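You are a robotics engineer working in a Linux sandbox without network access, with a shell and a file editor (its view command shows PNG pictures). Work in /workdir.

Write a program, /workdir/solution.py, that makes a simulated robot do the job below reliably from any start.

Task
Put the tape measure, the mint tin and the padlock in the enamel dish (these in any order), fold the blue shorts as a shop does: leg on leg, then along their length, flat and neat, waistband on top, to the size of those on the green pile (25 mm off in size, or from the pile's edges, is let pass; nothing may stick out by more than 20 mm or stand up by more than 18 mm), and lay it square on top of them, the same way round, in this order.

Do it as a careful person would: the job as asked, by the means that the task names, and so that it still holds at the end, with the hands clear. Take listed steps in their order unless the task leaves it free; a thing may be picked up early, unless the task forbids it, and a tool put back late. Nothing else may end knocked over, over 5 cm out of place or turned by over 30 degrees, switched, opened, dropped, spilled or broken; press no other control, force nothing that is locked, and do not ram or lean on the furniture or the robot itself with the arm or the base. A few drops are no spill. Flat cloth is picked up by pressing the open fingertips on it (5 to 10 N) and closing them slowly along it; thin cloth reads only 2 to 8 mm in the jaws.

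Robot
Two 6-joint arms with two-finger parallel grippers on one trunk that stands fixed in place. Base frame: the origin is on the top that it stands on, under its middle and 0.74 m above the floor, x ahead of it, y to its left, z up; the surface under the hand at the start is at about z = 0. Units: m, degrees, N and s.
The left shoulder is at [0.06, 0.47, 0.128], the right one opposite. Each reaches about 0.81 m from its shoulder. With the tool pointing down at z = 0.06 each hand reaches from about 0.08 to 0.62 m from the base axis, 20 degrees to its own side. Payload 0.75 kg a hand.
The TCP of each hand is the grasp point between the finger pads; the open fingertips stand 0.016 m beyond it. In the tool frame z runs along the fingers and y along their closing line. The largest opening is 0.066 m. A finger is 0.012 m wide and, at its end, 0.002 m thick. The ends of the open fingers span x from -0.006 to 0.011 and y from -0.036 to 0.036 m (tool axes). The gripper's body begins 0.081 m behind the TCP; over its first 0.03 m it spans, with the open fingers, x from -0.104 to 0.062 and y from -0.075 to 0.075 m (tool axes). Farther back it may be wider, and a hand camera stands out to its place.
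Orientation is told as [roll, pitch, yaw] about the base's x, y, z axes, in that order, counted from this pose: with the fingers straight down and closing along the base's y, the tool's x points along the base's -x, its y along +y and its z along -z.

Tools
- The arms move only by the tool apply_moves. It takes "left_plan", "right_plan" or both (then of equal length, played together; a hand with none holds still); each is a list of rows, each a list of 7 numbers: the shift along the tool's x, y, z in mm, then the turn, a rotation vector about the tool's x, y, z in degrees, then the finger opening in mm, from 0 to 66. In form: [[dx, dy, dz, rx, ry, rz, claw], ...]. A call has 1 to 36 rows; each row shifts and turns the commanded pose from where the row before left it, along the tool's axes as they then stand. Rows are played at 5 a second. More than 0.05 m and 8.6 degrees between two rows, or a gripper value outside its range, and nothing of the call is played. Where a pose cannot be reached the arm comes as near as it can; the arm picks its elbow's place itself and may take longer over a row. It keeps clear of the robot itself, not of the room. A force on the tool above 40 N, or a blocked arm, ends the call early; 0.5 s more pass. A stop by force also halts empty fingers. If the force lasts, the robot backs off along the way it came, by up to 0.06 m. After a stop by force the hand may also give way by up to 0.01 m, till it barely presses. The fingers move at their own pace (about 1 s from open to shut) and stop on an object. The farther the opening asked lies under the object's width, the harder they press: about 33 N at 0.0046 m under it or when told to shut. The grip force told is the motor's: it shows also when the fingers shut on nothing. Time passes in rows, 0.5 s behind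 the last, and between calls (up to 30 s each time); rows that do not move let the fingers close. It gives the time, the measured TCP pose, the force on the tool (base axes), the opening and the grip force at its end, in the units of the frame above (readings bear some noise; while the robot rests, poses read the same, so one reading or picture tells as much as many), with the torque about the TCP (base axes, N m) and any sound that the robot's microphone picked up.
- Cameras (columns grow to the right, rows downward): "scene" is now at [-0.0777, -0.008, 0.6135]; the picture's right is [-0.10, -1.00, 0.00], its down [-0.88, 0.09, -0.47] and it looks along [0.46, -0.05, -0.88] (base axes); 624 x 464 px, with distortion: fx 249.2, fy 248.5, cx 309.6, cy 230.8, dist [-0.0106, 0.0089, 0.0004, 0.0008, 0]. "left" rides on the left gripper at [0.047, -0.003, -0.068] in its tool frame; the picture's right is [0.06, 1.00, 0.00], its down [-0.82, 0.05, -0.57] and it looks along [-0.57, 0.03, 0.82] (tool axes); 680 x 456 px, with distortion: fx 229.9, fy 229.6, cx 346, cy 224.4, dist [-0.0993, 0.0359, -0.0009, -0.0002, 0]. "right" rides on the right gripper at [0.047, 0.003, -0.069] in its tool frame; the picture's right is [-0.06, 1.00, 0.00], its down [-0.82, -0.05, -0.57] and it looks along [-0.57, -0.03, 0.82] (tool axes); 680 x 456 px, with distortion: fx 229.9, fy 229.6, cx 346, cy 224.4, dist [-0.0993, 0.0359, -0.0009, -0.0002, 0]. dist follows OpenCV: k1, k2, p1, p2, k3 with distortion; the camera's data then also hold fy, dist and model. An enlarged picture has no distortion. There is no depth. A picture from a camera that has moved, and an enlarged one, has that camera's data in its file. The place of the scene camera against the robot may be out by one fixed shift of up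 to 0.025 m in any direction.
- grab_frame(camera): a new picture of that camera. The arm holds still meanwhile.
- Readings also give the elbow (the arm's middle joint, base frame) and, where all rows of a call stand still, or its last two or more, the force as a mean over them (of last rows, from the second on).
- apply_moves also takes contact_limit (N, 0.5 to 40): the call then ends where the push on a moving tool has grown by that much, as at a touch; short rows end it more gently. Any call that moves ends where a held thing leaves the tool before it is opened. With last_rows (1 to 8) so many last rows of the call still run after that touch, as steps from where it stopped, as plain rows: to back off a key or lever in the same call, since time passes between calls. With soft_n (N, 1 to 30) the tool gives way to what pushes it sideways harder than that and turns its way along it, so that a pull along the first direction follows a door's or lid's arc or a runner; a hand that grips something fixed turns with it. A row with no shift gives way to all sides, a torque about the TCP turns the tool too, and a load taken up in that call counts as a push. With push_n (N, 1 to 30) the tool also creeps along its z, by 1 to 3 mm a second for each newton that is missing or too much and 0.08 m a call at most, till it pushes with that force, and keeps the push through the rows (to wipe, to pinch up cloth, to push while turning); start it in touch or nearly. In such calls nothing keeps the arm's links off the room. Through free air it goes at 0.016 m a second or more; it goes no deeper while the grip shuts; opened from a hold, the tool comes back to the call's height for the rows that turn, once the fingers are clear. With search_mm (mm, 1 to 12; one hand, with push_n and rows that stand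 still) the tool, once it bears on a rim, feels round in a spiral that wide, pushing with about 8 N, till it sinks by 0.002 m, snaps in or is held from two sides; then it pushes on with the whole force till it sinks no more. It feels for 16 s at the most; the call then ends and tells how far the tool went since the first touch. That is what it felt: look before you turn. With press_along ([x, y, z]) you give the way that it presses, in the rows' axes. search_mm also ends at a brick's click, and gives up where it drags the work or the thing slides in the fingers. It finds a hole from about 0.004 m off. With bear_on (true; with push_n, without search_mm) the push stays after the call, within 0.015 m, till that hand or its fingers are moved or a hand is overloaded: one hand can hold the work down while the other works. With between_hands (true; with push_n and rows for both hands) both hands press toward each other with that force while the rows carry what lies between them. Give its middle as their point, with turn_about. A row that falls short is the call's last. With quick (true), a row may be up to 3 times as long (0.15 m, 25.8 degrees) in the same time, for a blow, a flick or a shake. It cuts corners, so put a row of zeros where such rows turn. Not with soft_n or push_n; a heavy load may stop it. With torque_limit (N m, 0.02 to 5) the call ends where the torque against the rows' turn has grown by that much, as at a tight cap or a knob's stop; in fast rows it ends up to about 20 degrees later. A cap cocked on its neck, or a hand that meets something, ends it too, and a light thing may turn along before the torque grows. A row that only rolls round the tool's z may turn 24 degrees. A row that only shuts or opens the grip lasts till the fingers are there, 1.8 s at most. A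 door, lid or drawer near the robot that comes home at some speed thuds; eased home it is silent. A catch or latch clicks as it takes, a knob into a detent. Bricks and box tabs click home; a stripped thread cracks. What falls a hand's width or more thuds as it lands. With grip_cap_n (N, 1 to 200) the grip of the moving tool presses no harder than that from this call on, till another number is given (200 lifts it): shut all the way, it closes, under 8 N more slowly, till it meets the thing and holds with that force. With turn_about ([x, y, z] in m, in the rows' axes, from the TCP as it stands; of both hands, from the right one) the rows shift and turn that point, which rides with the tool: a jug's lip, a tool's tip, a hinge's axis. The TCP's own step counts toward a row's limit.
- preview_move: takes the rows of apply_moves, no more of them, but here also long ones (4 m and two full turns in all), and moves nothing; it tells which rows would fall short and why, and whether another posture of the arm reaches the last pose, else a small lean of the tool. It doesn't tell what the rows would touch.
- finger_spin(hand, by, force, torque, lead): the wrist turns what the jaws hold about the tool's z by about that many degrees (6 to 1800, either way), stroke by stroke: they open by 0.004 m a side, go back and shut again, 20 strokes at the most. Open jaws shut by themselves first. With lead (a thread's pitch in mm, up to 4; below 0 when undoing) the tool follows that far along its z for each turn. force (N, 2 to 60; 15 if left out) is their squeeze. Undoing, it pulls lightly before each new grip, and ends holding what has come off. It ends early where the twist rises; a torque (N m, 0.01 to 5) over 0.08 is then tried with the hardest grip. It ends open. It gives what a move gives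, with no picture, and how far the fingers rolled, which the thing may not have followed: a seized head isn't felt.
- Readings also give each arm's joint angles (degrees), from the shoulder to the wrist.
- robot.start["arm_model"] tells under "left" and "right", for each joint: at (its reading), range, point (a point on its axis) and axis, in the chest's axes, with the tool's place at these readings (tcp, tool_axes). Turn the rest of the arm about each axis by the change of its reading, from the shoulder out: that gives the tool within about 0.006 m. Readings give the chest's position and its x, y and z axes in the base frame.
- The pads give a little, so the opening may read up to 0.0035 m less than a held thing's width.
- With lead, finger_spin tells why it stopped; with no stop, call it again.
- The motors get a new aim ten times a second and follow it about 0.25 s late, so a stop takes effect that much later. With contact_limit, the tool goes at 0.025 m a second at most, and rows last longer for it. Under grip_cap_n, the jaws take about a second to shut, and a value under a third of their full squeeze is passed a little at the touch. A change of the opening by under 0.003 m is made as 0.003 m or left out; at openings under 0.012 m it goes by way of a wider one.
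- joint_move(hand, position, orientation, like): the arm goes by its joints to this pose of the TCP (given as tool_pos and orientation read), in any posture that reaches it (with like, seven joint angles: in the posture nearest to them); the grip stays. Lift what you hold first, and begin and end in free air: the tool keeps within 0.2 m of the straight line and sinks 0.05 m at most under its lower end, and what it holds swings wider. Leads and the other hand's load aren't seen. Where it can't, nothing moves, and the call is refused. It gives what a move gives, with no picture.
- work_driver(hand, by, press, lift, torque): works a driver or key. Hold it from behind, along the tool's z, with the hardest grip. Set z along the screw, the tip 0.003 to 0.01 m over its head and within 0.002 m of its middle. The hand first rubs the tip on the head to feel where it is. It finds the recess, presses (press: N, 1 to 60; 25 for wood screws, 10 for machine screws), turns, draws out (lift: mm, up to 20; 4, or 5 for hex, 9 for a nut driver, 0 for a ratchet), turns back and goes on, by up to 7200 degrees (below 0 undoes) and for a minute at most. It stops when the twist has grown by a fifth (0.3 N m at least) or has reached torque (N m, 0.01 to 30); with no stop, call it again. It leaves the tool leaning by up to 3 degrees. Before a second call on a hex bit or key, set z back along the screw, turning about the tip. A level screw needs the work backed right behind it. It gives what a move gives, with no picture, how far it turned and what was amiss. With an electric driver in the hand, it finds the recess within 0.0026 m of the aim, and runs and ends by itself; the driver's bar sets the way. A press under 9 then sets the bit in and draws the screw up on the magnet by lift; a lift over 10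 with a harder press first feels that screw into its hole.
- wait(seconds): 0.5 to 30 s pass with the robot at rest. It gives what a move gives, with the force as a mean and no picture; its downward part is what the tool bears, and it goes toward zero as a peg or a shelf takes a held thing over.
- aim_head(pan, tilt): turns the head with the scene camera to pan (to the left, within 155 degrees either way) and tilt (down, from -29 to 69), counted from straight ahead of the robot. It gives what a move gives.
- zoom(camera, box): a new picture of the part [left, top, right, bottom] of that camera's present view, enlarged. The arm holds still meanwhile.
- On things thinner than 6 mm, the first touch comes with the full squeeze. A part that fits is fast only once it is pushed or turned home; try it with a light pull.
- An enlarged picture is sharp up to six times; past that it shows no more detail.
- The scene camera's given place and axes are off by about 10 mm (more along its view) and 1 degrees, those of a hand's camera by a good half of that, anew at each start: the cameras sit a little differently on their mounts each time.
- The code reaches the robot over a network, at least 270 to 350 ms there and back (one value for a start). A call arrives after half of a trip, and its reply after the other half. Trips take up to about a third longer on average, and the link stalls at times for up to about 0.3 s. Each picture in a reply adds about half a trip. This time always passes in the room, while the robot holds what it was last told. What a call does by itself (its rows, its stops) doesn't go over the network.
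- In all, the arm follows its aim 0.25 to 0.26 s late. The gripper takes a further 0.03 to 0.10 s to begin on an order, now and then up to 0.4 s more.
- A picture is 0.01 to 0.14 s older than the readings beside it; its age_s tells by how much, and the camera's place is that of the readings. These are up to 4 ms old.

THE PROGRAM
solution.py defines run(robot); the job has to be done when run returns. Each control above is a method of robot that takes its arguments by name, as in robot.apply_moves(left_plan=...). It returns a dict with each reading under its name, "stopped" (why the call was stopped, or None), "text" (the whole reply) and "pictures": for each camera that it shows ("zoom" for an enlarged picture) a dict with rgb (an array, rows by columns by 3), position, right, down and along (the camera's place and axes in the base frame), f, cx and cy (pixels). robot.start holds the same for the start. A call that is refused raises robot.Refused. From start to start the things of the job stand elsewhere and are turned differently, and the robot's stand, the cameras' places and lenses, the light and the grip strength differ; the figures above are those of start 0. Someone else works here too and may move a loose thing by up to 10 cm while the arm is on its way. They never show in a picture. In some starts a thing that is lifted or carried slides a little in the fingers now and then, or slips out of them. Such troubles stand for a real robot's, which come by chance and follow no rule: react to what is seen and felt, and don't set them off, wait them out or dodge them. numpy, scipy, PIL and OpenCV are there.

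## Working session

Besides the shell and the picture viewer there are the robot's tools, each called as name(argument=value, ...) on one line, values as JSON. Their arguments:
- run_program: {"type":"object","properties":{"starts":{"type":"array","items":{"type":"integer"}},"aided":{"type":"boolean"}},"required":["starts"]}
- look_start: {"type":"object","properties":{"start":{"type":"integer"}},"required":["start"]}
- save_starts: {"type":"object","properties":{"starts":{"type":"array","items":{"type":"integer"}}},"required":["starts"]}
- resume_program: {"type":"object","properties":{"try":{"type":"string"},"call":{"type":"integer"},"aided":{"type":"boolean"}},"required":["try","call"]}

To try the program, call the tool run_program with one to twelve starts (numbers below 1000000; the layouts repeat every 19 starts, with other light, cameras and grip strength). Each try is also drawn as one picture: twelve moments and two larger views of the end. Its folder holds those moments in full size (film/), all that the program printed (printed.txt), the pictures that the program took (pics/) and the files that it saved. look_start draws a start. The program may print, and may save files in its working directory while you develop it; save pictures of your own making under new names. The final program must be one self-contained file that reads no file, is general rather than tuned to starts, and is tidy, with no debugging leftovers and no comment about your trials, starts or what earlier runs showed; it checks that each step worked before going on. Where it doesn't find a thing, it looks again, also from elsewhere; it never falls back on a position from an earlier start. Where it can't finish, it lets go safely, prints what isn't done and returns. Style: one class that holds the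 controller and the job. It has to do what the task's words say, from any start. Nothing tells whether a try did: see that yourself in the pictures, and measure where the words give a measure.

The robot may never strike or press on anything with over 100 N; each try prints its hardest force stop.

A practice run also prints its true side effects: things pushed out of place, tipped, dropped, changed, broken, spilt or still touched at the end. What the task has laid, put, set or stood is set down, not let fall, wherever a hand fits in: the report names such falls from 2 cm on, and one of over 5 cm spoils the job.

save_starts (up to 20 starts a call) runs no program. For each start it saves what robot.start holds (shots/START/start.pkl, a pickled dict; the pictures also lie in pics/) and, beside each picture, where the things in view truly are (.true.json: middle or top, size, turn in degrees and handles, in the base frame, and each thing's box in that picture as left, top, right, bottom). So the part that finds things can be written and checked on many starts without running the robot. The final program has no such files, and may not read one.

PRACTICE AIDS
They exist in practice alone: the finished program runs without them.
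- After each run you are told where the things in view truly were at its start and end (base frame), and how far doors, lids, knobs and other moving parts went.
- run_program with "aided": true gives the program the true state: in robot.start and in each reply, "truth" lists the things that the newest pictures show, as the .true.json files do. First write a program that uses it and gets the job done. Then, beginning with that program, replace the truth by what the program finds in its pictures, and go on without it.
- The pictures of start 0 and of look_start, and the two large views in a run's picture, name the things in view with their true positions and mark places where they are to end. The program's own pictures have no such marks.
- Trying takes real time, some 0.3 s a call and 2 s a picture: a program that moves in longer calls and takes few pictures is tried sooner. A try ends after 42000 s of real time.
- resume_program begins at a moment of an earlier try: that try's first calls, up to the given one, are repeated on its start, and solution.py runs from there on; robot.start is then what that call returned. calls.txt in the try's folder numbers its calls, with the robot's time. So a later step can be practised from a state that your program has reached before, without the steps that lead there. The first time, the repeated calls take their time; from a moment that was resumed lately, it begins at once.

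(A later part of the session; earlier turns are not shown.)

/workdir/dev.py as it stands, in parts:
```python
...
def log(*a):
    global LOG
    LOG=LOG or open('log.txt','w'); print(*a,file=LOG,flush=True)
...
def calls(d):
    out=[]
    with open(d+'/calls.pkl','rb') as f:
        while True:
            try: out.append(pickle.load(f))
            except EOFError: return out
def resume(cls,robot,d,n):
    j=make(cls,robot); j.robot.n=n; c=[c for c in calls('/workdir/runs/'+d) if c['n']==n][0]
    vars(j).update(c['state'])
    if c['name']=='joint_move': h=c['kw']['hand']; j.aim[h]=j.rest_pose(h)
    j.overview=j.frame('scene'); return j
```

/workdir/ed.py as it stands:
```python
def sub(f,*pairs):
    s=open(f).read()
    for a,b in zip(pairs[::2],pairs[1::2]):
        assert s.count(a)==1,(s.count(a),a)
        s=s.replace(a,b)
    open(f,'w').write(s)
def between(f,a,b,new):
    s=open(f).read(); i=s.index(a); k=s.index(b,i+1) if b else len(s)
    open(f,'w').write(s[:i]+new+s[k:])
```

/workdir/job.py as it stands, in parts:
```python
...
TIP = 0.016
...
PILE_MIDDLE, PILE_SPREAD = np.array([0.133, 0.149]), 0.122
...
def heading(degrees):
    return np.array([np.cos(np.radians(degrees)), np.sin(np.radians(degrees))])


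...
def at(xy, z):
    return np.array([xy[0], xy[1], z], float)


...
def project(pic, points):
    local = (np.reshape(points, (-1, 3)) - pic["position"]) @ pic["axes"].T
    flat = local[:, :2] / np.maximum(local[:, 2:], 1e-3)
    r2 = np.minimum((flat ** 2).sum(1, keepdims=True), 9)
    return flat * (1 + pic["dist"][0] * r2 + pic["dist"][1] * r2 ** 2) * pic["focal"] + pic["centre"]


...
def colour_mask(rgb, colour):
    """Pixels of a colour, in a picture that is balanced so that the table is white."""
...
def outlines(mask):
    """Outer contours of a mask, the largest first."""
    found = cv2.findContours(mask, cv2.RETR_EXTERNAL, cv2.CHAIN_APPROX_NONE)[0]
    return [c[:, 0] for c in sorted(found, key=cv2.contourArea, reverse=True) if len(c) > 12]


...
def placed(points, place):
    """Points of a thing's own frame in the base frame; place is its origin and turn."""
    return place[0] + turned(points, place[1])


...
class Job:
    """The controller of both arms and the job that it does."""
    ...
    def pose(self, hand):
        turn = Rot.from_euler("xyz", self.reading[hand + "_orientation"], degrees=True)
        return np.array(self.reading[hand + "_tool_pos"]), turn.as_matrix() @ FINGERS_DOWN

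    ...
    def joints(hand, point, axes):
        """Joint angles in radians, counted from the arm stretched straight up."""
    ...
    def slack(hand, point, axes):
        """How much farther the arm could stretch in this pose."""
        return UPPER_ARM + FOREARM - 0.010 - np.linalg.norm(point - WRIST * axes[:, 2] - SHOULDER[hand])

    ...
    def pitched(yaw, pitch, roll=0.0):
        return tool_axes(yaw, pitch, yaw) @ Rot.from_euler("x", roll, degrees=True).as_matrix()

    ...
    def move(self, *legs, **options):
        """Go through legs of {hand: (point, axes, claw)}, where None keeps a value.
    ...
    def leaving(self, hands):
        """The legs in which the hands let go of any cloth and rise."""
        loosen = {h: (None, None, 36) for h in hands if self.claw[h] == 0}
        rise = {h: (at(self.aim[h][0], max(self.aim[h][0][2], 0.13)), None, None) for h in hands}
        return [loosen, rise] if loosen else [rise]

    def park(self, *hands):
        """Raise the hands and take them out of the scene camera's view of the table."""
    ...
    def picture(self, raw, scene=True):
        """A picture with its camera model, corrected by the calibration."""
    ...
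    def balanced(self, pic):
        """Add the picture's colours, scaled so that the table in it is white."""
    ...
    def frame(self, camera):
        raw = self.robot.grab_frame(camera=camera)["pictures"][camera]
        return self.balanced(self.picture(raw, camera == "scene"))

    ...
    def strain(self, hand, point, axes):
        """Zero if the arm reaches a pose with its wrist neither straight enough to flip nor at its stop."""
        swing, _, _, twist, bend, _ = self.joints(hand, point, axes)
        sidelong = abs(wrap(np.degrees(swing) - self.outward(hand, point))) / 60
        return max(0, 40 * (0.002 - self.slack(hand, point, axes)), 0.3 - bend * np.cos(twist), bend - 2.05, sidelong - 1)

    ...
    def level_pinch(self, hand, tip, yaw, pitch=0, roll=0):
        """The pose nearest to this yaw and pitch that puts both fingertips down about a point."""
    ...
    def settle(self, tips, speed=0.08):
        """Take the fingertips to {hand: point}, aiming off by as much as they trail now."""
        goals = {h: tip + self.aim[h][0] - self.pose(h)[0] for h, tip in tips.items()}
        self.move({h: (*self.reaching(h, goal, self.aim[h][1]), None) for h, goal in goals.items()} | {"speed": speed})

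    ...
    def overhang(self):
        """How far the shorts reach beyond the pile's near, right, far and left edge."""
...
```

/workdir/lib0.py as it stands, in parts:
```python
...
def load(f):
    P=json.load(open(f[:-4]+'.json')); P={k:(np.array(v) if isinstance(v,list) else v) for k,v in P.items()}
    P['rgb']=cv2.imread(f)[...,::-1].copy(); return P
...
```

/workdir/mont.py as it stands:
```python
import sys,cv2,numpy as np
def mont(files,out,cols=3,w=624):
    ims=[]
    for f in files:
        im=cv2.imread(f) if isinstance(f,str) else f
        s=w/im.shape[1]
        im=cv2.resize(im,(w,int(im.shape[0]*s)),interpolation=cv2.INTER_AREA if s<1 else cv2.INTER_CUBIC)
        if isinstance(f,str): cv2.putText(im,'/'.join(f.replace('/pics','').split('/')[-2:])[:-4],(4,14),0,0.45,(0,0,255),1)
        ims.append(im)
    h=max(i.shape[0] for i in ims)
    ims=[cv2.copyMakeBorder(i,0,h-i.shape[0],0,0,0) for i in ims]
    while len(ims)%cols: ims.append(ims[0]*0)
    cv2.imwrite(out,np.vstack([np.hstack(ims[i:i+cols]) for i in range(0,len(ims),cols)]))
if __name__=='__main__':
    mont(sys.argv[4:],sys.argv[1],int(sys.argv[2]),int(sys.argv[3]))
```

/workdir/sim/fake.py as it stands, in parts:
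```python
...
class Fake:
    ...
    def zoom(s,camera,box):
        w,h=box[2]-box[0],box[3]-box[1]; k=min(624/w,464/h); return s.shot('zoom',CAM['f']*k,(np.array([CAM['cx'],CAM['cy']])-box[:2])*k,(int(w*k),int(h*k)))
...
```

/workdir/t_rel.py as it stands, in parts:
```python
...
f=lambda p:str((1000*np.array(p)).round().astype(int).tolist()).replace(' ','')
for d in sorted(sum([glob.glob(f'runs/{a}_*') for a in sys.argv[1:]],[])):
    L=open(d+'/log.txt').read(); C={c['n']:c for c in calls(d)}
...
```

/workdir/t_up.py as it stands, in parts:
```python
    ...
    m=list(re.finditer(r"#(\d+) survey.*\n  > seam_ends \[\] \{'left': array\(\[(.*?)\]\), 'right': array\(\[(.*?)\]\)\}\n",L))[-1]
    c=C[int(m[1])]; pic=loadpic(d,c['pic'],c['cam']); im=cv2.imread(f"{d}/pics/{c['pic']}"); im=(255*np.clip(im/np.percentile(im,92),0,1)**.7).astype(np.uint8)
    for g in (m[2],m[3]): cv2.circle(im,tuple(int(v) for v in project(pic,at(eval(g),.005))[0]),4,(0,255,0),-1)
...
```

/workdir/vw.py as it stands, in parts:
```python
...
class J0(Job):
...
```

View /workdir/v/a.png

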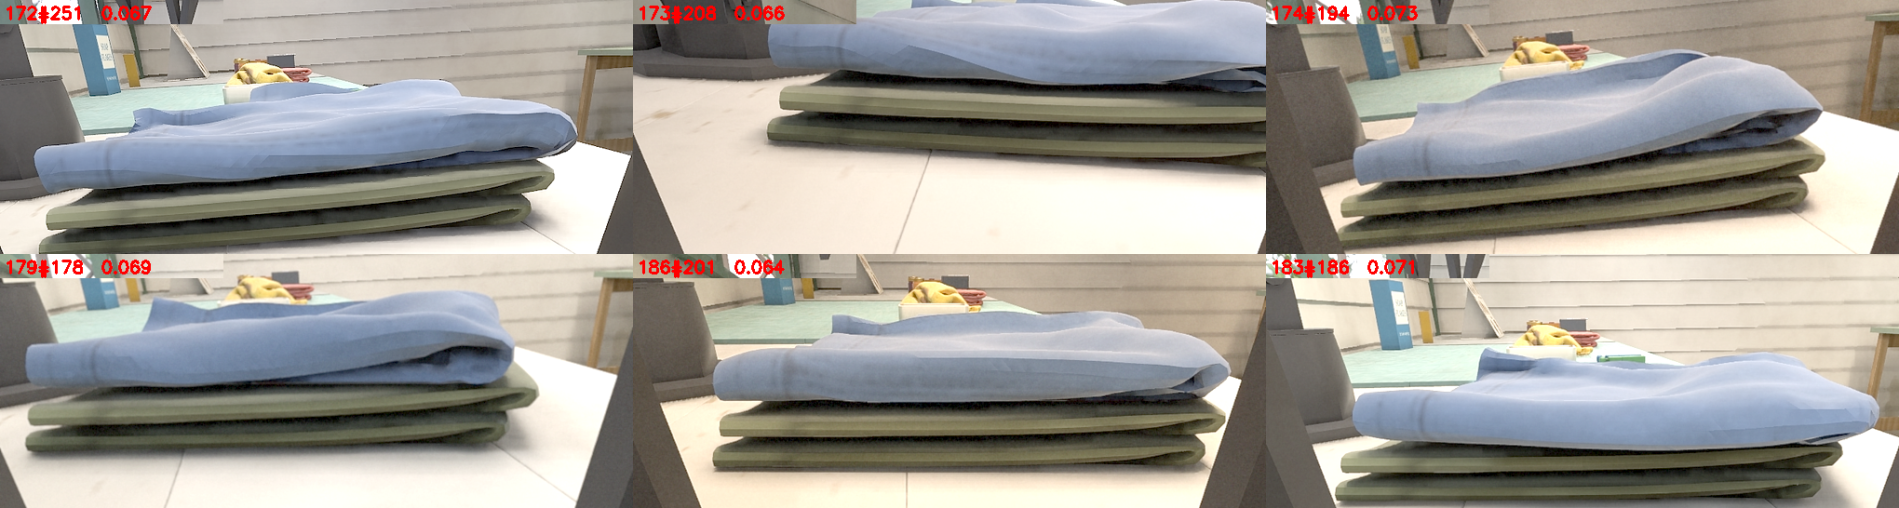

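```bash
cd /workdir; export OMP_NUM_THREADS=1; cat > lab12.py <<'E'
import sys; sys.path.insert(0,'/workdir')
from dev import *
from sol041 import Dev,Stop
class Lab(Dev):
    def sky(s,hand,tip,yaw,target,half=.2,pitch=40,park=True):
        a=s.pitched(yaw,pitch); tip=np.array(tip); p=tip-TIP*a[:,2]
        s.move(*s.leaving([hand]),{hand:(at(p,max(p[2]+.06,.12)),a,66)},{hand:(p,a,66)})
        s.settle({hand:tip})
        pic=s.frame(hand)
        side=at(heading(yaw+90),0)*half
        px=project(pic,[np.array(target)+k*side for k in(-1,1)]); c=px.mean(0); w=abs(px[0,0]-px[1,0])/2
        box=np.clip([c[0]-w,c[1]-.6*w,c[0]+w,c[1]+.6*w],0,[679,455,679,455])
        s.robot.zoom(camera=hand,box=[int(v) for v in box]); log('== sky')
        if park: s.park(hand)
    def views(s,more=True):
        m=at(placed(PILE_MIDDLE,s.pile),.04)
        t=placed((.139,-.32),s.pile)
        s.sky('right',at(t,.035),s.pile[1]+90,m,.23,park=not more)
        if more:
            s.sky('right',(.34,.06,.06),88,m,.26,pitch=30,park=False)
            s.sky('right',(.55,.06,.07),115,m,.26,pitch=30)
def go(robot,d,n,cls=Lab):
    j=resume(cls,robot,d,n)
    try: j.views()
    except Exception: log(traceback.format_exc()); print(traceback.format_exc()[-300:])
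E
cat > solution.py <<'E'
import sys; sys.path.insert(0,'/workdir')
from lab12 import *
def run(robot): go(robot,'041_start194',165)
E
python - <<'E'
from dev import *
j=Job.__new__(Job)
for tip,yaw,p in[((.28,-.14,.035),80,40),((.34,.06,.06),88,30),((.55,.06,.07),115,30)]:
    a=j.pitched(yaw,p); pt=np.array(tip)-TIP*a[:,2]; print(j.strain('right',pt,a),j.slack('right',pt,a),np.degrees(j.joints('right',pt,a)).round(),pt+a@(.047,0,-.069))
E
```

```text
0.17787378310950736 0.3112363154367744 [ 45.  14. 124.  72.  23. -99.] [ 0.2643 -0.2293  0.0699]
0 0.07751566269014554 [ 57.  46.  62.  21.  47. -42.] [ 0.3371 -0.0232  0.1101]
4.256474970135935 -0.10441187425339837 [ 39.  79.   0.  29.  92. -73.] [ 0.5852 -0.0154  0.1201]
```

```bash
cd /workdir; export OMP_NUM_THREADS=1; python - <<'E'
from ed import *
sub('lab12.py',"s.sky('right',at(t,.035),s.pile[1]+90,m,.23,park=not more)","s.sky('right',at(t,.017),s.pile[1]+90,m,.23,pitch=27,park=not more)","(.55,.06,.07),115,m,.26,pitch=30","(.50,.02,.06),105,m,.26,pitch=35")
from dev import *
j=Job.__new__(Job)
for tip,yaw,p in[((.28,-.14,.017),80,27),((.24,-.14,.017),70,27),((.32,-.14,.017),90,27),((.50,.02,.06),105,35)]:
    a=j.pitched(yaw,p); pt=np.array(tip)-TIP*a[:,2]; print(j.strain('right',pt,a),j.slack('right',pt,a),np.degrees(j.joints('right',pt,a)).round(),pt+a@(.047,0,-.069))
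E
```

```text
0 0.27592286323763526 [ 49.  18. 116.  33.  26. -58.] [ 0.266  -0.2192  0.0714]
0 0.3048367405217605 [ 58.  13. 123.  17.  18. -27.] [ 0.2125 -0.2156  0.0714]
0 0.2379864039625526 [ 42.  24. 108.  36.  35. -75.] [ 0.32   -0.2205  0.0714]
0.640027745886127 -0.014000693647153173 [ 38.  80.   0.  32.  86. -65.] [ 0.5226 -0.0643  0.1027]
```

resume_program(try="041_start194", call=165, aided=true)

```text
start 194: the program ran to its end; ended at 321 s after 15 calls; force stops 0; side effects: line pairs was pushed out of place; picture: runs/042_start194/film.png
truly, at the start (base frame, m): tape measure middle [0.58, -0.204, 0.01], turned -61.0 degrees; pocket dish top [0.31, -0.31, 0.004], turned 90.0 degrees; mint tin middle [0.331, -0.151, 0.009], turned -139.0 degrees; padlock middle [0.42, -0.421, 0.008], turned 83.0 degrees; blue shorts middle [0.412, 0.06, 0.029], its own corners (two of the hem, then the upper outer ends) [[0.494, 0.012, 0.008], [0.483, 0.129, 0.001], [0.335, 0.066, 0.002], [0.457, -0.028, 0.005]], the middle of its top edge [0.351, -0.038, 0.002], 20% lying open; enamel dish middle [0.31, -0.31, 0.013], turned 90.0 degrees
truly, at the end (base frame, m): tape measure middle [0.283, -0.29, 0.014], turned -3.0 degrees; pocket dish top [0.31, -0.311, 0.004], turned 90.0 degrees; mint tin middle [0.353, -0.312, 0.013], turned -94.0 degrees; padlock middle [0.284, -0.337, 0.012], turned 89.0 degrees; blue shorts middle [0.356, 0.318, 0.043], its own corners (two of the hem, then the upper outer ends) [[0.332, 0.497, 0.031], [0.298, 0.49, 0.035], [0.224, 0.383, 0.037], [0.221, 0.383, 0.064]], the middle of its top edge [0.193, 0.215, 0.033], 31% lying open; enamel dish middle [0.31, -0.311, 0.013], turned 90.0 degrees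; folded green shorts middle [0.345, 0.333, 0.024], turned 83.0 degrees; folded green shorts middle [0.353, 0.336, 0.008], turned 81.0 degrees
```

```bash
cd /workdir; export OMP_NUM_THREADS=1; cut -c1-210 runs/042_start194/log.txt; ls runs/042_start194/pics | head -30; python - <<'E'
import cv2,glob
from mont import mont
import numpy as np
F=sorted(glob.glob('runs/042_start194/pics/*zoom.png'))[-3:]
ims=[cv2.imread(f)[::-1,::-1].copy() for f in F]
ims=[(255*np.clip(i/np.percentile(i,92),0,1)**.7).astype(np.uint8) for i in ims]
mont(ims,'v/a.png',2,900)
E
```

```text
#166 run 202_scene.png ([[0.332, 0.497, 0.031], [0.298, 0.49, 0.035], [0.224, 0.383, 0.037], [0.221, 0.383, 0.064]], [0.193, 0.215, 0.033], 0.31, 0.069)
#167 305.4|5 run r p=[ 0.277 -0.147  0.03 ] e=[-3. -1. -2.] F=[-0.5, 0.3, 1.2] w=66.0 
#168 306.4|6 settle r p=[ 0.276 -0.147  0.028] e=[-6. -2. -6.] F=[-1.3, -0.2, 0.1] w=66.0 
#169 run 205_right.png ([[0.332, 0.497, 0.031], [0.298, 0.49, 0.035], [0.224, 0.383, 0.037], [0.221, 0.383, 0.064]], [0.193, 0.215, 0.033], 0.31, 0.069)
#170 run 206_zoom.png ([[0.332, 0.497, 0.031], [0.298, 0.49, 0.035], [0.224, 0.383, 0.037], [0.221, 0.383, 0.064]], [0.193, 0.215, 0.033], 0.31, 0.069)
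== sky
#171 310.5|11 run r p=[0.341 0.049 0.068] e=[ 1. -3. -6.] F=[0.4, 0.5, 0.8] w=66.0 
#172 311.5|12 settle r p=[0.339 0.048 0.067] e=[  0.  -6. -13.] F=[-3.1, -5.0, -0.9] w=66.0 
#173 run 209_right.png ([[0.332, 0.497, 0.031], [0.298, 0.49, 0.035], [0.224, 0.383, 0.037], [0.221, 0.383, 0.064]], [0.193, 0.215, 0.033], 0.31, 0.069)
#174 run 210_zoom.png ([[0.332, 0.497, 0.031], [0.298, 0.49, 0.035], [0.224, 0.383, 0.037], [0.221, 0.383, 0.064]], [0.193, 0.215, 0.033], 0.31, 0.069)
== sky
#175 315.3|17 run r p=[ 0.487 -0.001  0.058] e=[ -4.  -3. -13.] F=[-6.0, -4.3, 0.9] w=66.0 
#176 316.5|18 settle r p=[0.499 0.012 0.056] e=[ -6.  -1. -30.] F=[8.0, 5.8, -0.6] w=66.0 
#177 run 213_right.png ([[0.332, 0.497, 0.031], [0.298, 0.49, 0.035], [0.224, 0.383, 0.037], [0.221, 0.383, 0.064]], [0.193, 0.215, 0.033], 0.31, 0.069)
#178 run 214_zoom.png ([[0.332, 0.497, 0.031], [0.298, 0.49, 0.035], [0.224, 0.383, 0.037], [0.221, 0.383, 0.064]], [0.193, 0.215, 0.033], 0.31, 0.069)
== sky
#179 318.8|21 park r p=[0.497 0.011 0.095] e=[ -6.  -0. -34.] F=[0.0, -0.7, -2.6] w=66.0 
201_zoom.json
201_zoom.png
202_scene.json
202_scene.png
205_right.json
205_right.png
206_zoom.json
206_zoom.png
209_right.json
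209_right.png
210_zoom.json
210_zoom.png
213_right.json
213_right.png
214_zoom.json
214_zoom.png
```

View /workdir/v/a.png

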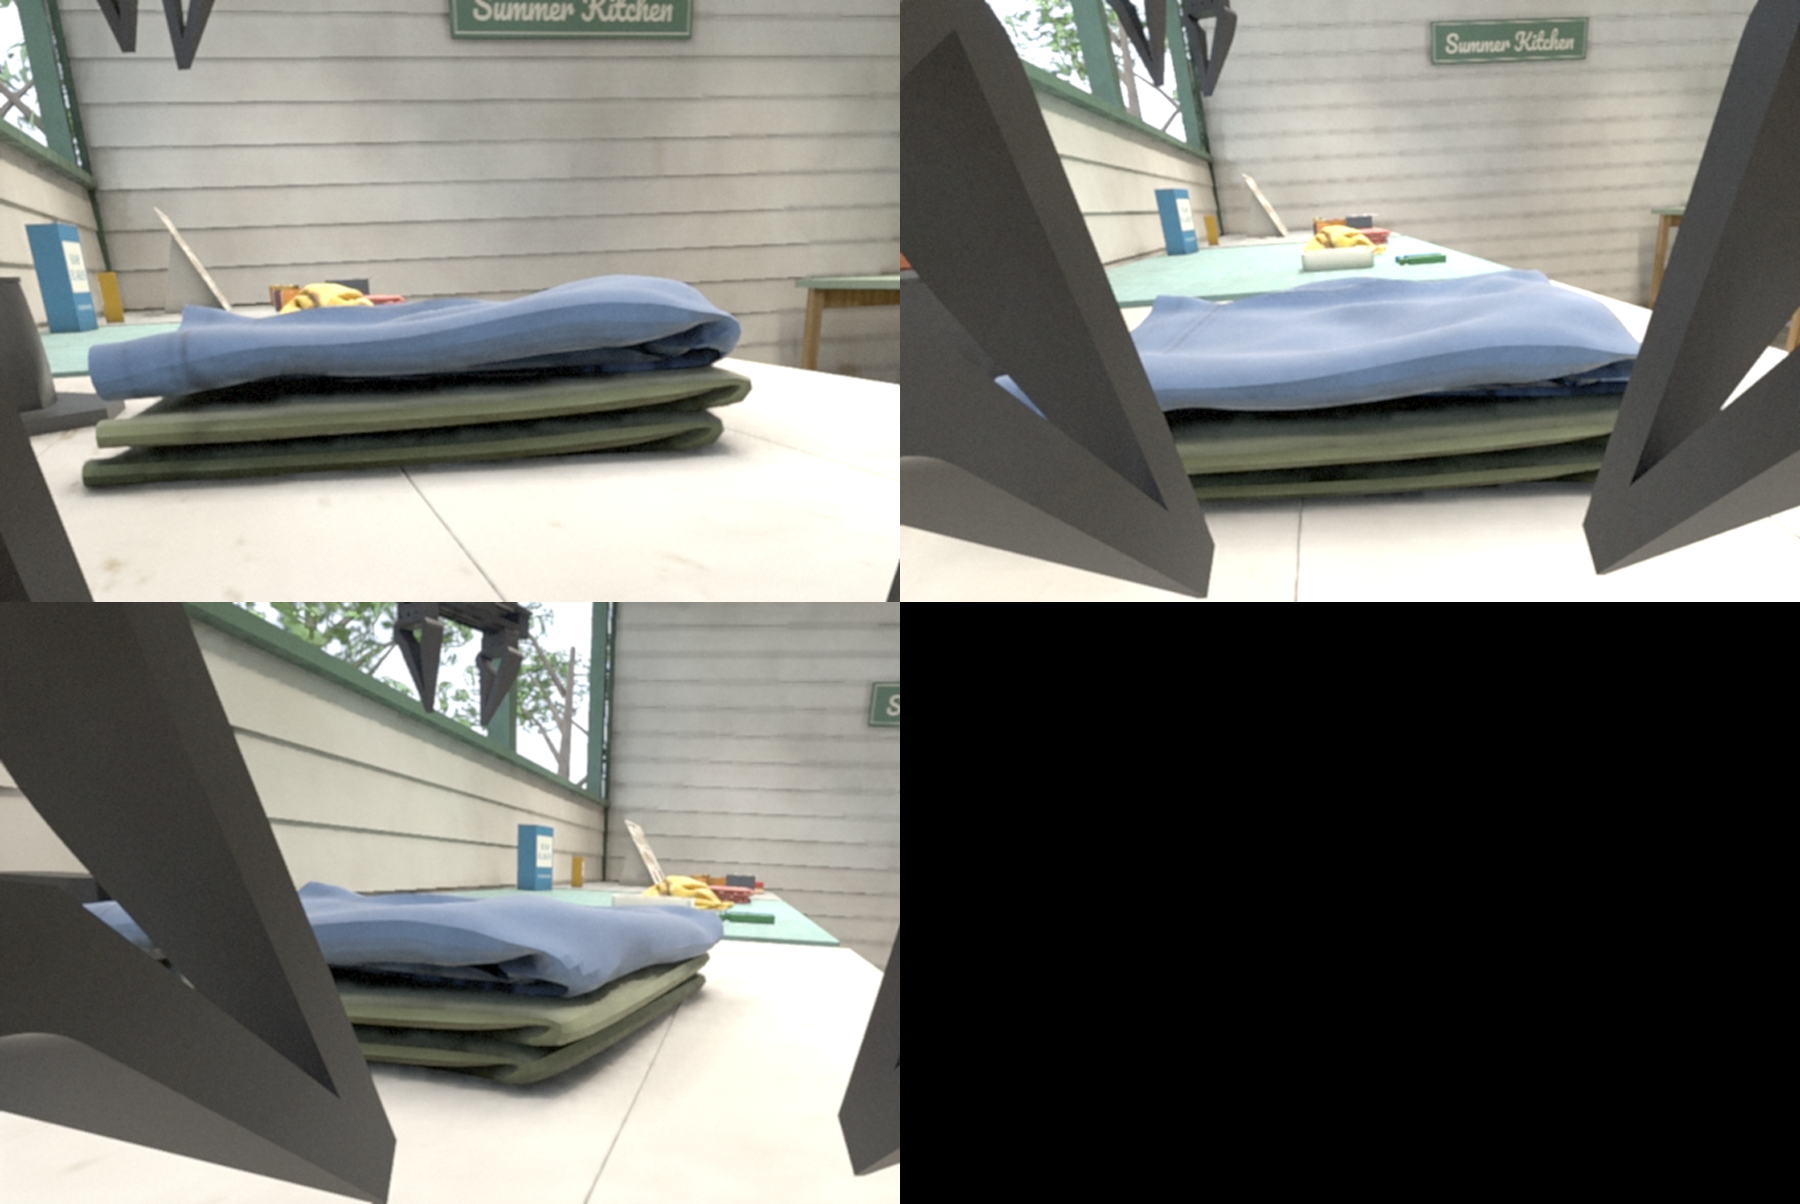

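```bash
cd /workdir; export OMP_NUM_THREADS=1; cat >> lab12.py <<'E'
def rub(s,u,v,du,dv,n=5,claw=0,yaw=None):
    a=at(placed((u,v),s.pile),PILE_TOP+.02); b=at(placed((u+du,v+dv),s.pile),PILE_TOP+.02)
    point,axes=s.level_pinch('left',a,s.pile[1] if yaw is None else s.pile[1]+yaw)
    s.move(*s.leaving(['left']),{'left':(point+.06*UP,axes,claw)},{'left':(point,None,None),'speed':.14})
    s.move({'left':(None,None,None),'rows':2},{'left':(point+b-a,None,None),'rows':4},push_n=n,press_along=(-UP@axes).tolist())
    s.aim['left']=s.pose('left')[0],axes; s.claw['left']=max(claw,1)
    s.park('left'); log('== rub',u,v,du,dv,n); s.overhang()
Lab.rub=rub
def go2(robot,d,n,ops):
    j=resume(Lab,robot,d,n)
    try:
        for op in ops: j.rub(*op)
        j.views(False)
    except Exception: log(traceback.format_exc()); print(traceback.format_exc()[-300:])
E
cat > solution.py <<'E'
import sys; sys.path.insert(0,'/workdir')
from lab12 import *
def run(robot): go2(robot,'041_start194',165,[(.225,.05,0,0,8,30),(.215,.05,-.02,0,4,40),(.20,.05,-.025,0,6,40)])
E
```

```text
(no output)
```

resume_program(try="041_start194", call=165, aided=true)

```text
start 194: the program ran to its end; ended at 344 s after 22 calls; force stops 0; side effects: line pairs was pushed out of place; picture: runs/043_start194/film.png
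truly, at the start (base frame, m): tape measure middle [0.58, -0.204, 0.01], turned -61.0 degrees; pocket dish top [0.31, -0.31, 0.004], turned 90.0 degrees; mint tin middle [0.331, -0.151, 0.009], turned -139.0 degrees; padlock middle [0.42, -0.421, 0.008], turned 83.0 degrees; blue shorts middle [0.412, 0.06, 0.029], its own corners (two of the hem, then the upper outer ends) [[0.494, 0.012, 0.008], [0.483, 0.129, 0.001], [0.335, 0.066, 0.002], [0.457, -0.028, 0.005]], the middle of its top edge [0.351, -0.038, 0.002], 20% lying open; enamel dish middle [0.31, -0.31, 0.013], turned 90.0 degrees
truly, at the end (base frame, m): tape measure middle [0.283, -0.29, 0.014], turned -3.0 degrees; pocket dish top [0.31, -0.311, 0.004], turned 90.0 degrees; mint tin middle [0.353, -0.312, 0.013], turned -94.0 degrees; padlock middle [0.284, -0.337, 0.012], turned 89.0 degrees; blue shorts middle [0.355, 0.318, 0.043], its own corners (two of the hem, then the upper outer ends) [[0.332, 0.497, 0.031], [0.298, 0.49, 0.035], [0.223, 0.383, 0.036], [0.219, 0.384, 0.062]], the middle of its top edge [0.193, 0.215, 0.033], 31% lying open; enamel dish middle [0.31, -0.311, 0.013], turned 90.0 degrees; folded green shorts middle [0.345, 0.333, 0.024], turned 83.0 degrees; folded green shorts middle [0.353, 0.336, 0.008], turned 81.0 degrees
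```

```bash
cd /workdir; export OMP_NUM_THREADS=1; grep -E "rub|overhang" runs/043_start194/log.txt | cut -c1-210
```

```text
== rub 0.225 0.05 0 0 8
#171 overhang 208_zoom.png ([[0.332, 0.497, 0.031], [0.298, 0.49, 0.035], [0.224, 0.383, 0.037], [0.221, 0.382, 0.064]], [0.193, 0.215, 0.033], 0.31, 0.065)
== overhang free [-0.0053 -0.0076  0.0059  0.0011]
== rub 0.215 0.05 -0.02 0 4
#176 overhang 214_zoom.png ([[0.332, 0.497, 0.031], [0.298, 0.49, 0.035], [0.224, 0.383, 0.036], [0.22, 0.383, 0.063]], [0.193, 0.215, 0.033], 0.31, 0.065)
== overhang free [-0.0056 -0.0076  0.0054  0.0011]
== rub 0.2 0.05 -0.025 0 6
#181 overhang 219_zoom.png ([[0.332, 0.497, 0.031], [0.298, 0.49, 0.035], [0.223, 0.383, 0.036], [0.219, 0.384, 0.062]], [0.193, 0.215, 0.033], 0.31, 0.067)
== overhang free [-0.0056 -0.0077  0.005   0.0011]
```

```bash
cd /workdir; export OMP_NUM_THREADS=1; ls runs | tail -3; diff -q src src_040; cat vw.py | head -30; cat runs/042_start194/pics/206_zoom.json | head -40; ls runs/043_start194/pics | tail -4
```

```text
041_start198
042_start194
043_start194
Files src/10_head.py and src_040/10_head.py differ
Files src/40_cloth.py and src_040/40_cloth.py differ
"""dev: load a run's picture with its calibration, top views"""
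import json,cv2,numpy as np,glob
from dev import *
class J0(Job):
    def __init__(s,err): s.camera_error=err
def loadpic(d,name,err=None):
    if err is None: err=calls(d)[-1]['cam']
    f=f'{d}/pics/{name}'
    raw={k:(np.array(v) if isinstance(v,list) else v) for k,v in json.load(open(f[:-4]+'.json')).items()}
    raw['rgb']=cv2.imread(f)[...,::-1].copy(); j=J0(err)
    return j.balanced(j.picture(raw,'left' not in name and 'right' not in name))
def top(pic,x0,x1,y0,y1,res=.001,z=0,grid=.1,gain=1):
    xs=np.arange(x1,x0,-res); ys=np.arange(y1,y0,-res); X,Y=np.meshgrid(xs,ys,indexing='ij')
    u=project(pic,np.c_[X.ravel(),Y.ravel(),np.full(X.size,z)]).reshape(*X.shape,2).astype(np.float32)
    im=cv2.remap(pic['raw']['rgb'][...,::-1].copy(),u[...,0],u[...,1],cv2.INTER_CUBIC)
    im=np.clip(im*float(gain),0,255).astype(np.uint8)
    if grid:
        for x in np.arange(np.ceil(x0/grid)*grid,x1,grid):
            r=int(round((x1-x)/res)); cv2.putText(im,f'{x:.2f}',(0,r),0,.4,(0,0,255))
            for y in np.arange(np.ceil(y0/grid)*grid,y1,grid):
                c=int(round((y1-y)/res)); cv2.drawMarker(im,(c,r),(0,0,255),0,7)
        for y in np.arange(np.ceil(y0/grid)*grid,y1,grid): cv2.putText(im,f'{y:.2f}',(int((y1-y)/res),len(xs)-4),0,.4,(0,0,255))
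    return im
{"position": [0.2641, -0.219, 0.0681], "right": [-0.9824, 0.1825, 0.0379], "down": [0.1206, 0.4667, 0.8762], "along": [0.1423, 0.8654, -0.4805], "f": 717.4, "cx": 297.4, "cy": -121.8, "age_s": 0.025}223_right.json
223_right.png
224_zoom.json
224_zoom.png
```

```bash
cd /workdir; cat src/30_things.py
```

```text
    # ---- The small things ----

    @staticmethod
    def fit_box(pic, outline, size, radius, floor=0.0):
        """Middle, turn and misfit of the lying rounded box whose silhouette has this outline."""
        angles = np.arange(0, 360, 7.5)
        ways = heading(angles).T
        reach = np.minimum(*[(on_plane(pic, outline, floor + z) @ ways.T).max(0)
                             for z in (0.002, size[2] - 0.001)])
        fits = []
        for yaw in range(0, 180, 2):
            model = np.abs(heading(angles - yaw)).T @ (np.array(size[:2]) / 2 - radius) + radius
            middle = 2 * (reach - model) @ ways / len(ways)
            rest = reach - model - ways @ middle
            fits.append((np.hypot(rest.std(), 0.5 * rest.mean()), yaw, middle))
        misfit, yaw, middle = min(fits, key=lambda fit: fit[0])
        return middle, yaw, misfit

    @staticmethod
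    def shackle_turn(pic, middle, yaw):
        """The padlock's turn, such that its shackle points a quarter turn further on."""
        patch = [(a, b) for a in np.linspace(-0.012, 0.012, 13) for b in np.linspace(0.026, 0.042, 9)]
        colour = pic["rgb"].max(2) - pic["rgb"].min(2)
        detail = ndimage.gaussian_gradient_magnitude(pic["rgb"][..., 1], 1.0)
        detail[ndimage.maximum_filter(colour, 7) > 0.25] = 0

        def steel(turn):
            pixels = project(pic, [at(p, 0.008) for p in middle + turned(patch, turn)])
            return np.median(ndimage.map_coordinates(detail, pixels.T[::-1], order=1))

        return max((yaw + quarter for quarter in range(0, 360, 90)), key=steel)

    @staticmethod
    def inset(points, dish):
        """How far inside the dish's rim these points lie."""
        return (np.array(DISH_SIZE[:2]) / 2 - np.abs(turned(points - dish[0], -dish[1]))).min(-1)

    def boxes(self, pic, name, dish):
        """Matches for a thing outside the dish, the best first."""
        colour, size, radius = LOOKS[name]
        mask = colour_mask(pic["rgb"], colour)
        fits = []
        for outline in outlines(mask)[:30]:
            middle, yaw, misfit = self.fit_box(pic, outline, size, radius)
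            inside = cv2.fillPoly(np.zeros_like(mask), [cv2.convexHull(outline)], 1) > 0
            labelled = mask[inside].mean() < 0.84
            if (0 < middle[0] < self.far_edge and abs(middle[1]) < 0.6 and misfit < 0.2 * size[0]
                    and (colour != "yellow" or labelled == (name == "tape measure"))
                    and (dish is None or self.inset(middle, dish) < 0.014)):
                fits.append((middle, yaw, misfit / size[0]))
        return sorted(fits, key=lambda fit: fit[2])

    def locate(self, name, dish=None):
        """Search the table for a thing and measure its middle and turn in a close picture."""
        for attempt, (side, tolerance) in enumerate([(-0.28, 0.06), (-0.28, 0.2), (0.2, 0.2)]):
            if attempt == 1:
                self.step("right", (0.20, -0.58, 0.36))
            for rough, _, _ in self.boxes(self.look((0.38, side, 0), 0.30, 0.32), name, dish)[:2]:
                pic = self.look(at(rough, 0), 0.12, 0.12)
                for middle, yaw, misfit in self.boxes(pic, name, dish)[:1]:
                    if misfit < tolerance:
                        return middle, self.shackle_turn(pic, middle, yaw) if name == "padlock" else yaw
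        for point in [(0.50, -0.35, 0.18), (0.50, -0.15, 0.18), (0.32, -0.18, 0.18), (0.34, -0.47, 0.18)]:
            self.step("right", point, self.natural("right", point, 5))
            pic = self.frame("right")
            for middle, yaw, _ in self.boxes(pic, name, dish)[:1]:
                return middle, self.shackle_turn(pic, middle, yaw) if name == "padlock" else yaw
        raise Unfinished(f"the {name} was not found")

    def inspect_dish(self, last_yaw):
        """The dish's middle and turn, and the area that each colour covers in it."""
        middle, yaw = self.locate("dish")
        dish = middle, last_yaw + wrap(yaw - last_yaw, 180)
        pic = self.look(at(middle, 0), 0.12, 0.12)
        covered = {}
        for colour in ("yellow", "mint"):
            shapes = [on_plane(pic, outline, 0.015) for outline in outlines(colour_mask(pic["rgb"], colour))]
            covered[colour] = sum(area(s) for s in shapes if self.inset(s.mean(0), dish) > 0.014)
        return dish, covered

    def still_below(self, name, middle):
        """Whether the right hand's camera sees the thing where it was measured."""
        pic = self.frame("right")
        colour, size, radius = LOOKS[name]
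        places = [self.fit_box(pic, outline, size, radius)[0]
                  for outline in outlines(colour_mask(pic["rgb"], colour))[:3]]
        return any(np.linalg.norm(place - middle) < 0.025 for place in places)

    def centre_over(self, hand, point):
        """Take out the sideways error that the joints' friction leaves; gives the shift."""
        shift = at(point - self.pose(hand)[0], 0)
        self.step(hand, self.aim[hand][0] + shift)
        return at(self.aim[hand][0] - point, 0)

    def plan_grip(self, name, middle, yaw, dish, slot, slot_yaw):
        """The tool's axes for taking a thing and for setting it down."""
        out, slot_out = self.outward("right", middle), self.outward("right", slot)
        choices = []
        for extra in range(0, 360, 90 if name == "tape measure" else 180):
            take = out + wrap(yaw + 90 + extra - out)
            lean = self.lean_to_reach("right", at(middle, 0.055), take, 20)
            if lean is None:
                continue
            fingers = middle + np.outer([-0.036, 0.036], heading(take + 90))
            cost = 1e4 * max(0, 0.012 + self.inset(fingers, dish).max()) + 10 * abs(lean[1])
            for flip in [extra] if name == "padlock" else [0, 180]:
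                put = slot_out + wrap(slot_yaw + 90 + flip - slot_out)
                choices.append((cost + max(abs(take - out), abs(put - slot_out)), take, put, *lean))
        if not choices:
            raise Unfinished(f"the {name} is out of reach")
        return min(choices)[1:]

    def carry_to_dish(self, name, middle, yaw, dish):
        """One try at moving a thing to its place in the dish."""
        hand = "right"
        along, across, slot_yaw = SLOTS[name]
        slot = dish[0] + turned((along, across), dish[1])
        take, put, pitch, roll = self.plan_grip(name, middle, yaw, dish, slot, dish[1] + slot_yaw)
        opening = min(66, 1000 * LOOKS[name][1][0] + 22)
        grip = TIP + 0.003 + opening / 2000 * abs(np.sin(np.radians(roll)))
        high = grip + 0.040
        out = self.outward(hand, middle)
        nearer = -heading(out) * np.clip(0.05 - self.slack(hand, at(middle, 0.055), self.pitched(take, pitch, roll)), 0, 1)
        self.move({hand: (at(middle + 1.5 * nearer, 0.14), self.pitched((out + take) / 2, 0), opening)},
                  {hand: (at(middle + 0.5 * nearer, 0.10), self.pitched(take, pitch, roll), None)},
                  {hand: (at(middle, 0.055), None, None)})
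        shift = self.centre_over(hand, at(middle, 0))
        if not self.still_below(name, middle):
            return
        if not self.step(hand, at(middle, grip) + shift, speed=0.06) or self.pose(hand)[0][2] > grip + 0.011:
            return
        self.step(hand, claw=0, rows=4)
        if self.width(hand) < 0.012:
            self.step(hand, claw=opening)
            return
        carried = self.move({hand: (at(middle + 0.1 * nearer, high + 0.012), None, None), "speed": 0.1},
                            {hand: (at((middle + slot) / 2, high + 0.004), self.pitched((take + put) / 2, pitch), None)},
                            {hand: (at(slot, high), self.pitched(put, pitch), None), "speed": 0.12})
        if carried:
            shift = self.centre_over(hand, at(slot, 0))
            if self.width(hand) > 0.012:
                self.step(hand, at(slot, grip + DISH_FLOOR - 0.001) + shift, speed=0.06)
        self.step(hand, claw=1000 * self.width(hand) + 8, rows=2)

    def fill_dish(self):
        """Move each thing, again if need be, until it shows in the dish."""
        dish, covered = self.inspect_dish(0)
        for name in SLOTS:
            colour, size, _ = LOOKS[name]
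            enough = covered[colour] + 0.6 * size[0] * size[1]
            for _ in range(6):
                self.carry_to_dish(name, *self.locate(name, dish), dish)
                self.park("right")
                dish, covered = self.inspect_dish(dish[1])
                if covered[colour] > enough:
                    break
            else:
                raise Unfinished(f"the {name} could not be put in the dish")
        self.dish, self.filling = dish, covered

    def check_dish(self):
        covered = self.inspect_dish(self.dish[1])[1]
        if any(covered[colour] < 0.75 * full for colour, full in self.filling.items()):
            raise Unfinished("one of the things has left the dish")
```

```bash
cd /workdir; export OMP_NUM_THREADS=1; cat > t_h.py <<'E'
"""t_h.py RUN..: height measure on the side views"""
import sys,re,glob,json
from vw import *
from mont import mont
def hpic(d,c):
    f=f"{d}/pics/{c['pic']}"; raw={k:(np.array(v) if isinstance(v,list) else v) for k,v in json.load(open(f[:-4]+'.json')).items()}
    raw['rgb']=cv2.imread(f)[...,::-1].copy(); j=J0(c['cam']); j.pile=c['state']['pile']; return j,j.balanced(j.picture(raw,False))
def height(self,pic):
    along, heights = np.arange(-0.04, 0.32, 0.004), np.arange(-0.05, 0.13, 0.0005)
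    pixels = project(pic, [at(point, z) for point in placed(np.outer(along, (1, 0)), self.pile) for z in heights])
    rgb = cv2.remap(pic["rgb"], np.float32(pixels).reshape(len(along), -1, 2), None, cv2.INTER_LINEAR, borderMode=cv2.BORDER_REPLICATE)
    blue = colour_mask(rgb, "blue") & (rgb[..., 1] < 1.5 * rgb[..., 0])
    skyline = outlines(blue)[0]
    first, last = np.percentile(skyline[:, 1], (20, 70)).astype(int)
    feet = np.argmax(ndimage.median_filter(rgb[first:last].mean(2), (9, 1)) < 0.45, axis=1)
    ground = np.polyfit(np.arange(first, last), heights[feet], 1)
    h=(heights[skyline[:, 0]] - np.polyval(ground, skyline[:, 1]))
    im=(255*np.clip(rgb[...,::-1],0,1)**.7).astype(np.uint8).copy()
    for z,u in skyline: im[u,z]=(0,255,255)
    for u in range(len(along)): im[u,np.clip(int((np.polyval(ground,u)+.05)/.0005),0,359)]=(0,0,255)
    z,u=skyline[h.argmax()]; im[u,z-3:z+4]=(0,0,255)
    return h.max(),cv2.resize(im.transpose(1,0,2)[::-1].copy(),(540,270),interpolation=cv2.INTER_AREA),along[u]
if __name__=='__main__':
    ims=[]
    for d in sorted(sum([glob.glob(f'runs/{a}_*') for a in sys.argv[1:]],[])):
        L=open(d+'/log.txt').read(); C={c['n']:c for c in calls(d)}
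        for m in re.finditer(r'#(\d+) .*, ([\d.]+)\)\n== sky',L):
            j,pic=hpic(d,C[int(m[1])])
            if pic['position'][1]>-.1: continue
            h,im,u=height(j,pic); t=f'{d[5:8]} {d[14:]} true {m[2]} seen {h:.4f} u {u:.2f} cam {pic["position"][2]:.3f}'; print(t); cv2.putText(im,t,(4,20),0,.55,(0,0,255),2); ims.append(im)
    mont(ims[:20],'v/a.png',4,480)
E
python t_h.py 042 043 040
```

```text
040 171 true 0.099 seen 0.1214 u 0.06 cam 0.089
040 171 true 0.088 seen 0.0997 u 0.10 cam 0.085
040 172 true 0.075 seen 0.0646 u 0.16 cam 0.087
040 172 true 0.067 seen 0.0658 u 0.15 cam 0.088
040 173 true 0.067 seen 0.0719 u 0.32 cam 0.088
040 173 true 0.066 seen 0.0719 u 0.18 cam 0.088
040 174 true 0.077 seen 0.0671 u 0.20 cam 0.087
040 174 true 0.073 seen 0.0799 u 0.18 cam 0.088
040 175 true 0.09 seen 0.1186 u 0.11 cam 0.087
040 179 true 0.07 seen 0.0732 u 0.18 cam 0.088
040 179 true 0.069 seen 0.0724 u 0.08 cam 0.087
040 180 true 0.077 seen 0.0981 u 0.20 cam 0.087
040 180 true 0.075 seen 0.1169 u 0.05 cam 0.088
040 183 true 0.072 seen 0.0793 u 0.23 cam 0.088
040 183 true 0.071 seen 0.0781 u 0.23 cam 0.087
040 184 true 0.072 seen 0.0783 u 0.14 cam 0.088
040 184 true 0.072 seen 0.0787 u 0.14 cam 0.087
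040 186 true 0.071 seen 0.0775 u 0.18 cam 0.087
040 186 true 0.064 seen 0.0741 u 0.16 cam 0.088
042 194 true 0.069 seen 0.0673 u 0.19 cam 0.068
043 194 true 0.067 seen 0.0648 u 0.12 cam 0.068
```

View /workdir/v/a.png

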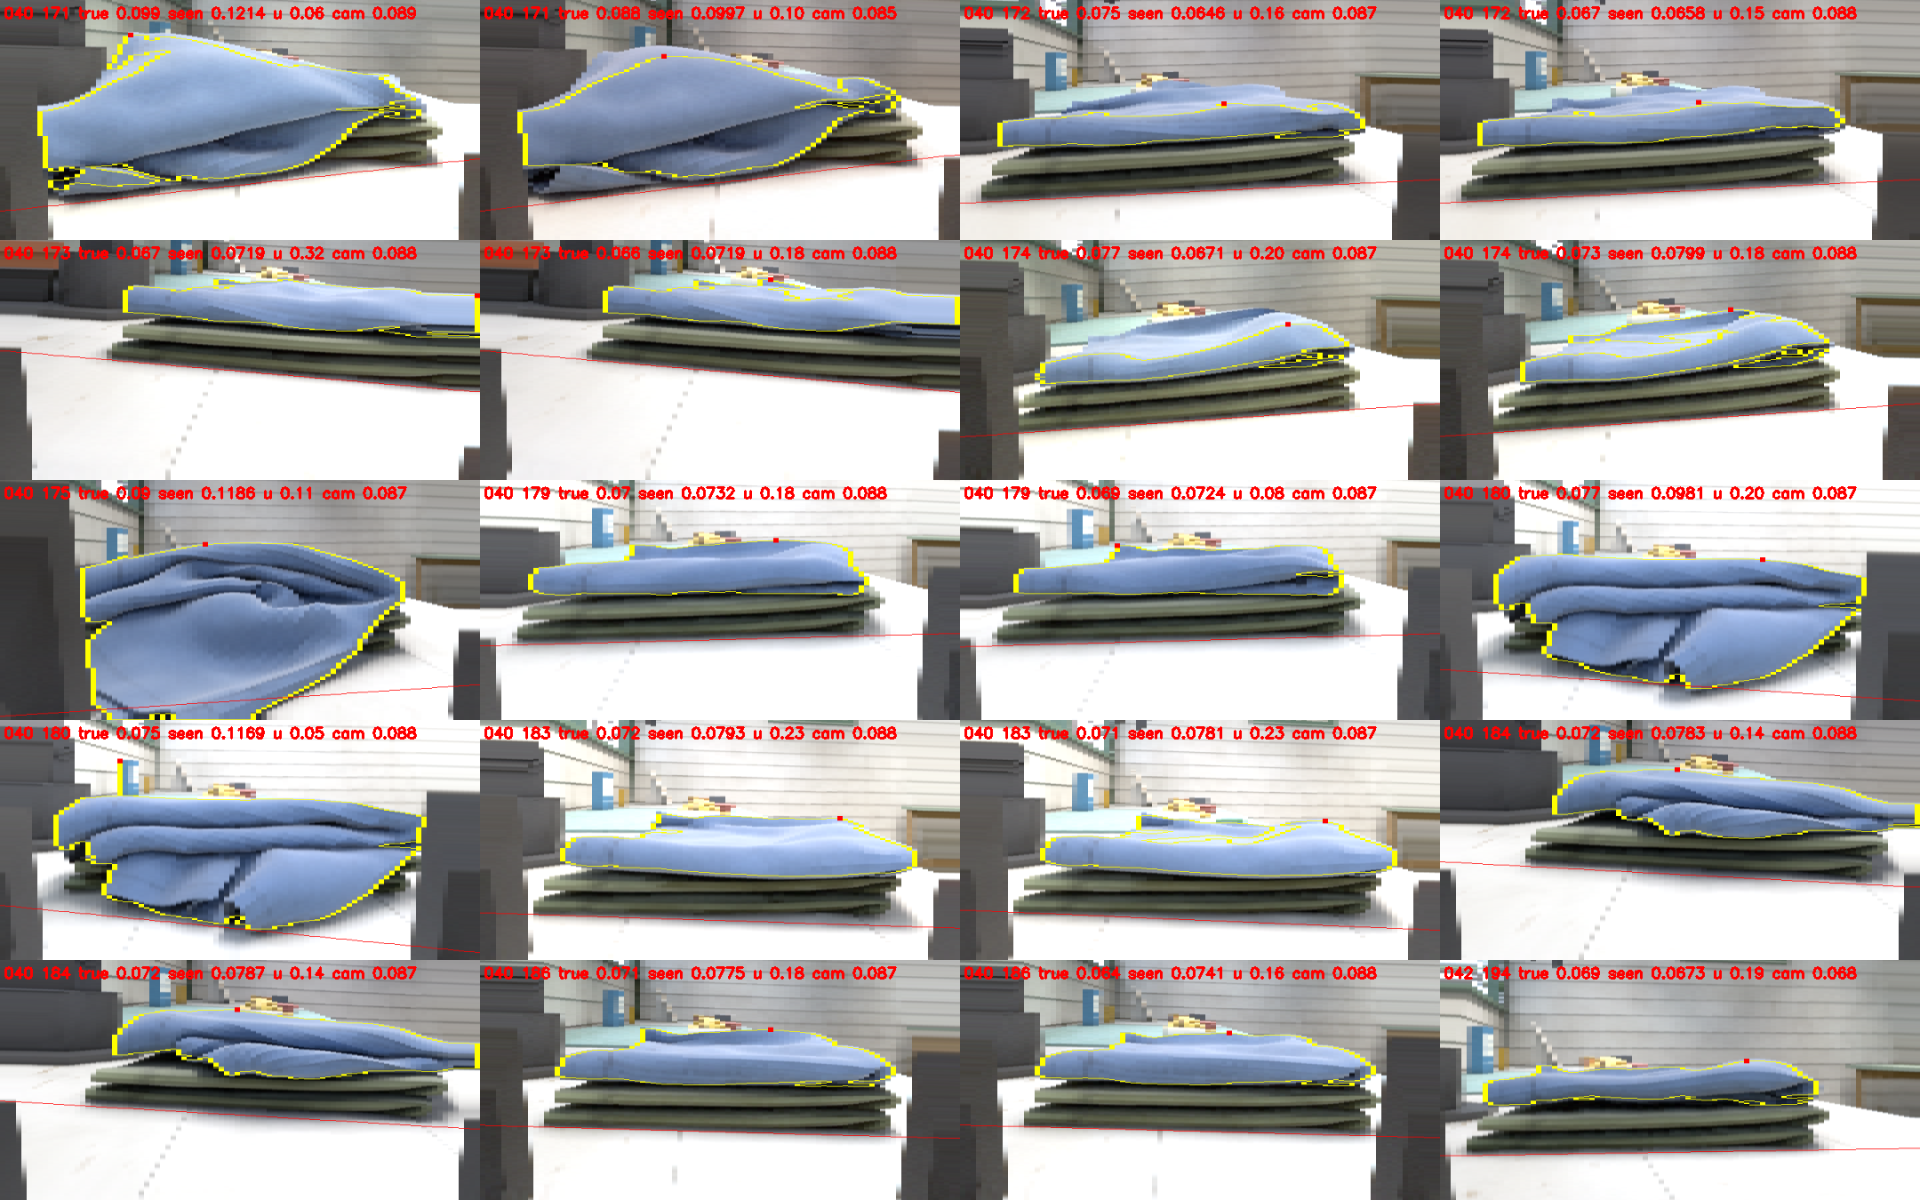

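```bash
cd /workdir; export OMP_NUM_THREADS=1; python - <<'E'
from ed import *
sub('t_h.py','''    blue = colour_mask(rgb, "blue") & (rgb[..., 1] < 1.5 * rgb[..., 0])
''','''    r,g,b=np.moveaxis(rgb+.02,-1,0)
    blue=cv2.morphologyEx(((b>1.14*r)&(b>1.08*g)&(g<1.3*r)&(b>.3)).astype(np.uint8),cv2.MORPH_OPEN,np.ones((3,3)))
''','np.arange(-0.04, 0.32, 0.004)','np.arange(-0.08, 0.36, 0.004)',"            if pic['position'][1]>-.1: continue\n","            if pic['position'][1]>-.1 or float(m[2])>.078 or d[-3:] in('180','184'): continue\n","ims[:20],'v/a.png',4,480","ims[:25],'v/a.png',5,396")
E
python t_h.py 042 043 040 039 | awk '{print $1,$2,$4,$6}' | paste - - - -
```

```text
039 152 0.065 0.0754	039 152 0.065 0.0747	039 155 0.07 0.0768	039 155 0.068 0.0748
039 157 0.065 0.0740	039 157 0.062 0.0705	039 159 0.074 0.0688	039 159 0.07 0.0758
039 162 0.068 0.0736	039 162 0.069 0.0712	039 163 0.07 0.0741	039 163 0.07 0.0743
039 168 0.07 0.0731	039 168 0.071 0.0703	040 172 0.075 0.0836	040 172 0.067 0.0798
040 173 0.067 0.0755	040 173 0.066 0.0746	040 174 0.077 0.0772	040 174 0.073 0.0805
040 179 0.07 0.0731	040 179 0.069 0.0698	040 183 0.072 0.0798	040 183 0.071 0.0781
040 186 0.071 0.0777	040 186 0.064 0.0743	042 194 0.069 0.0685	043 194 0.067 0.0653
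```

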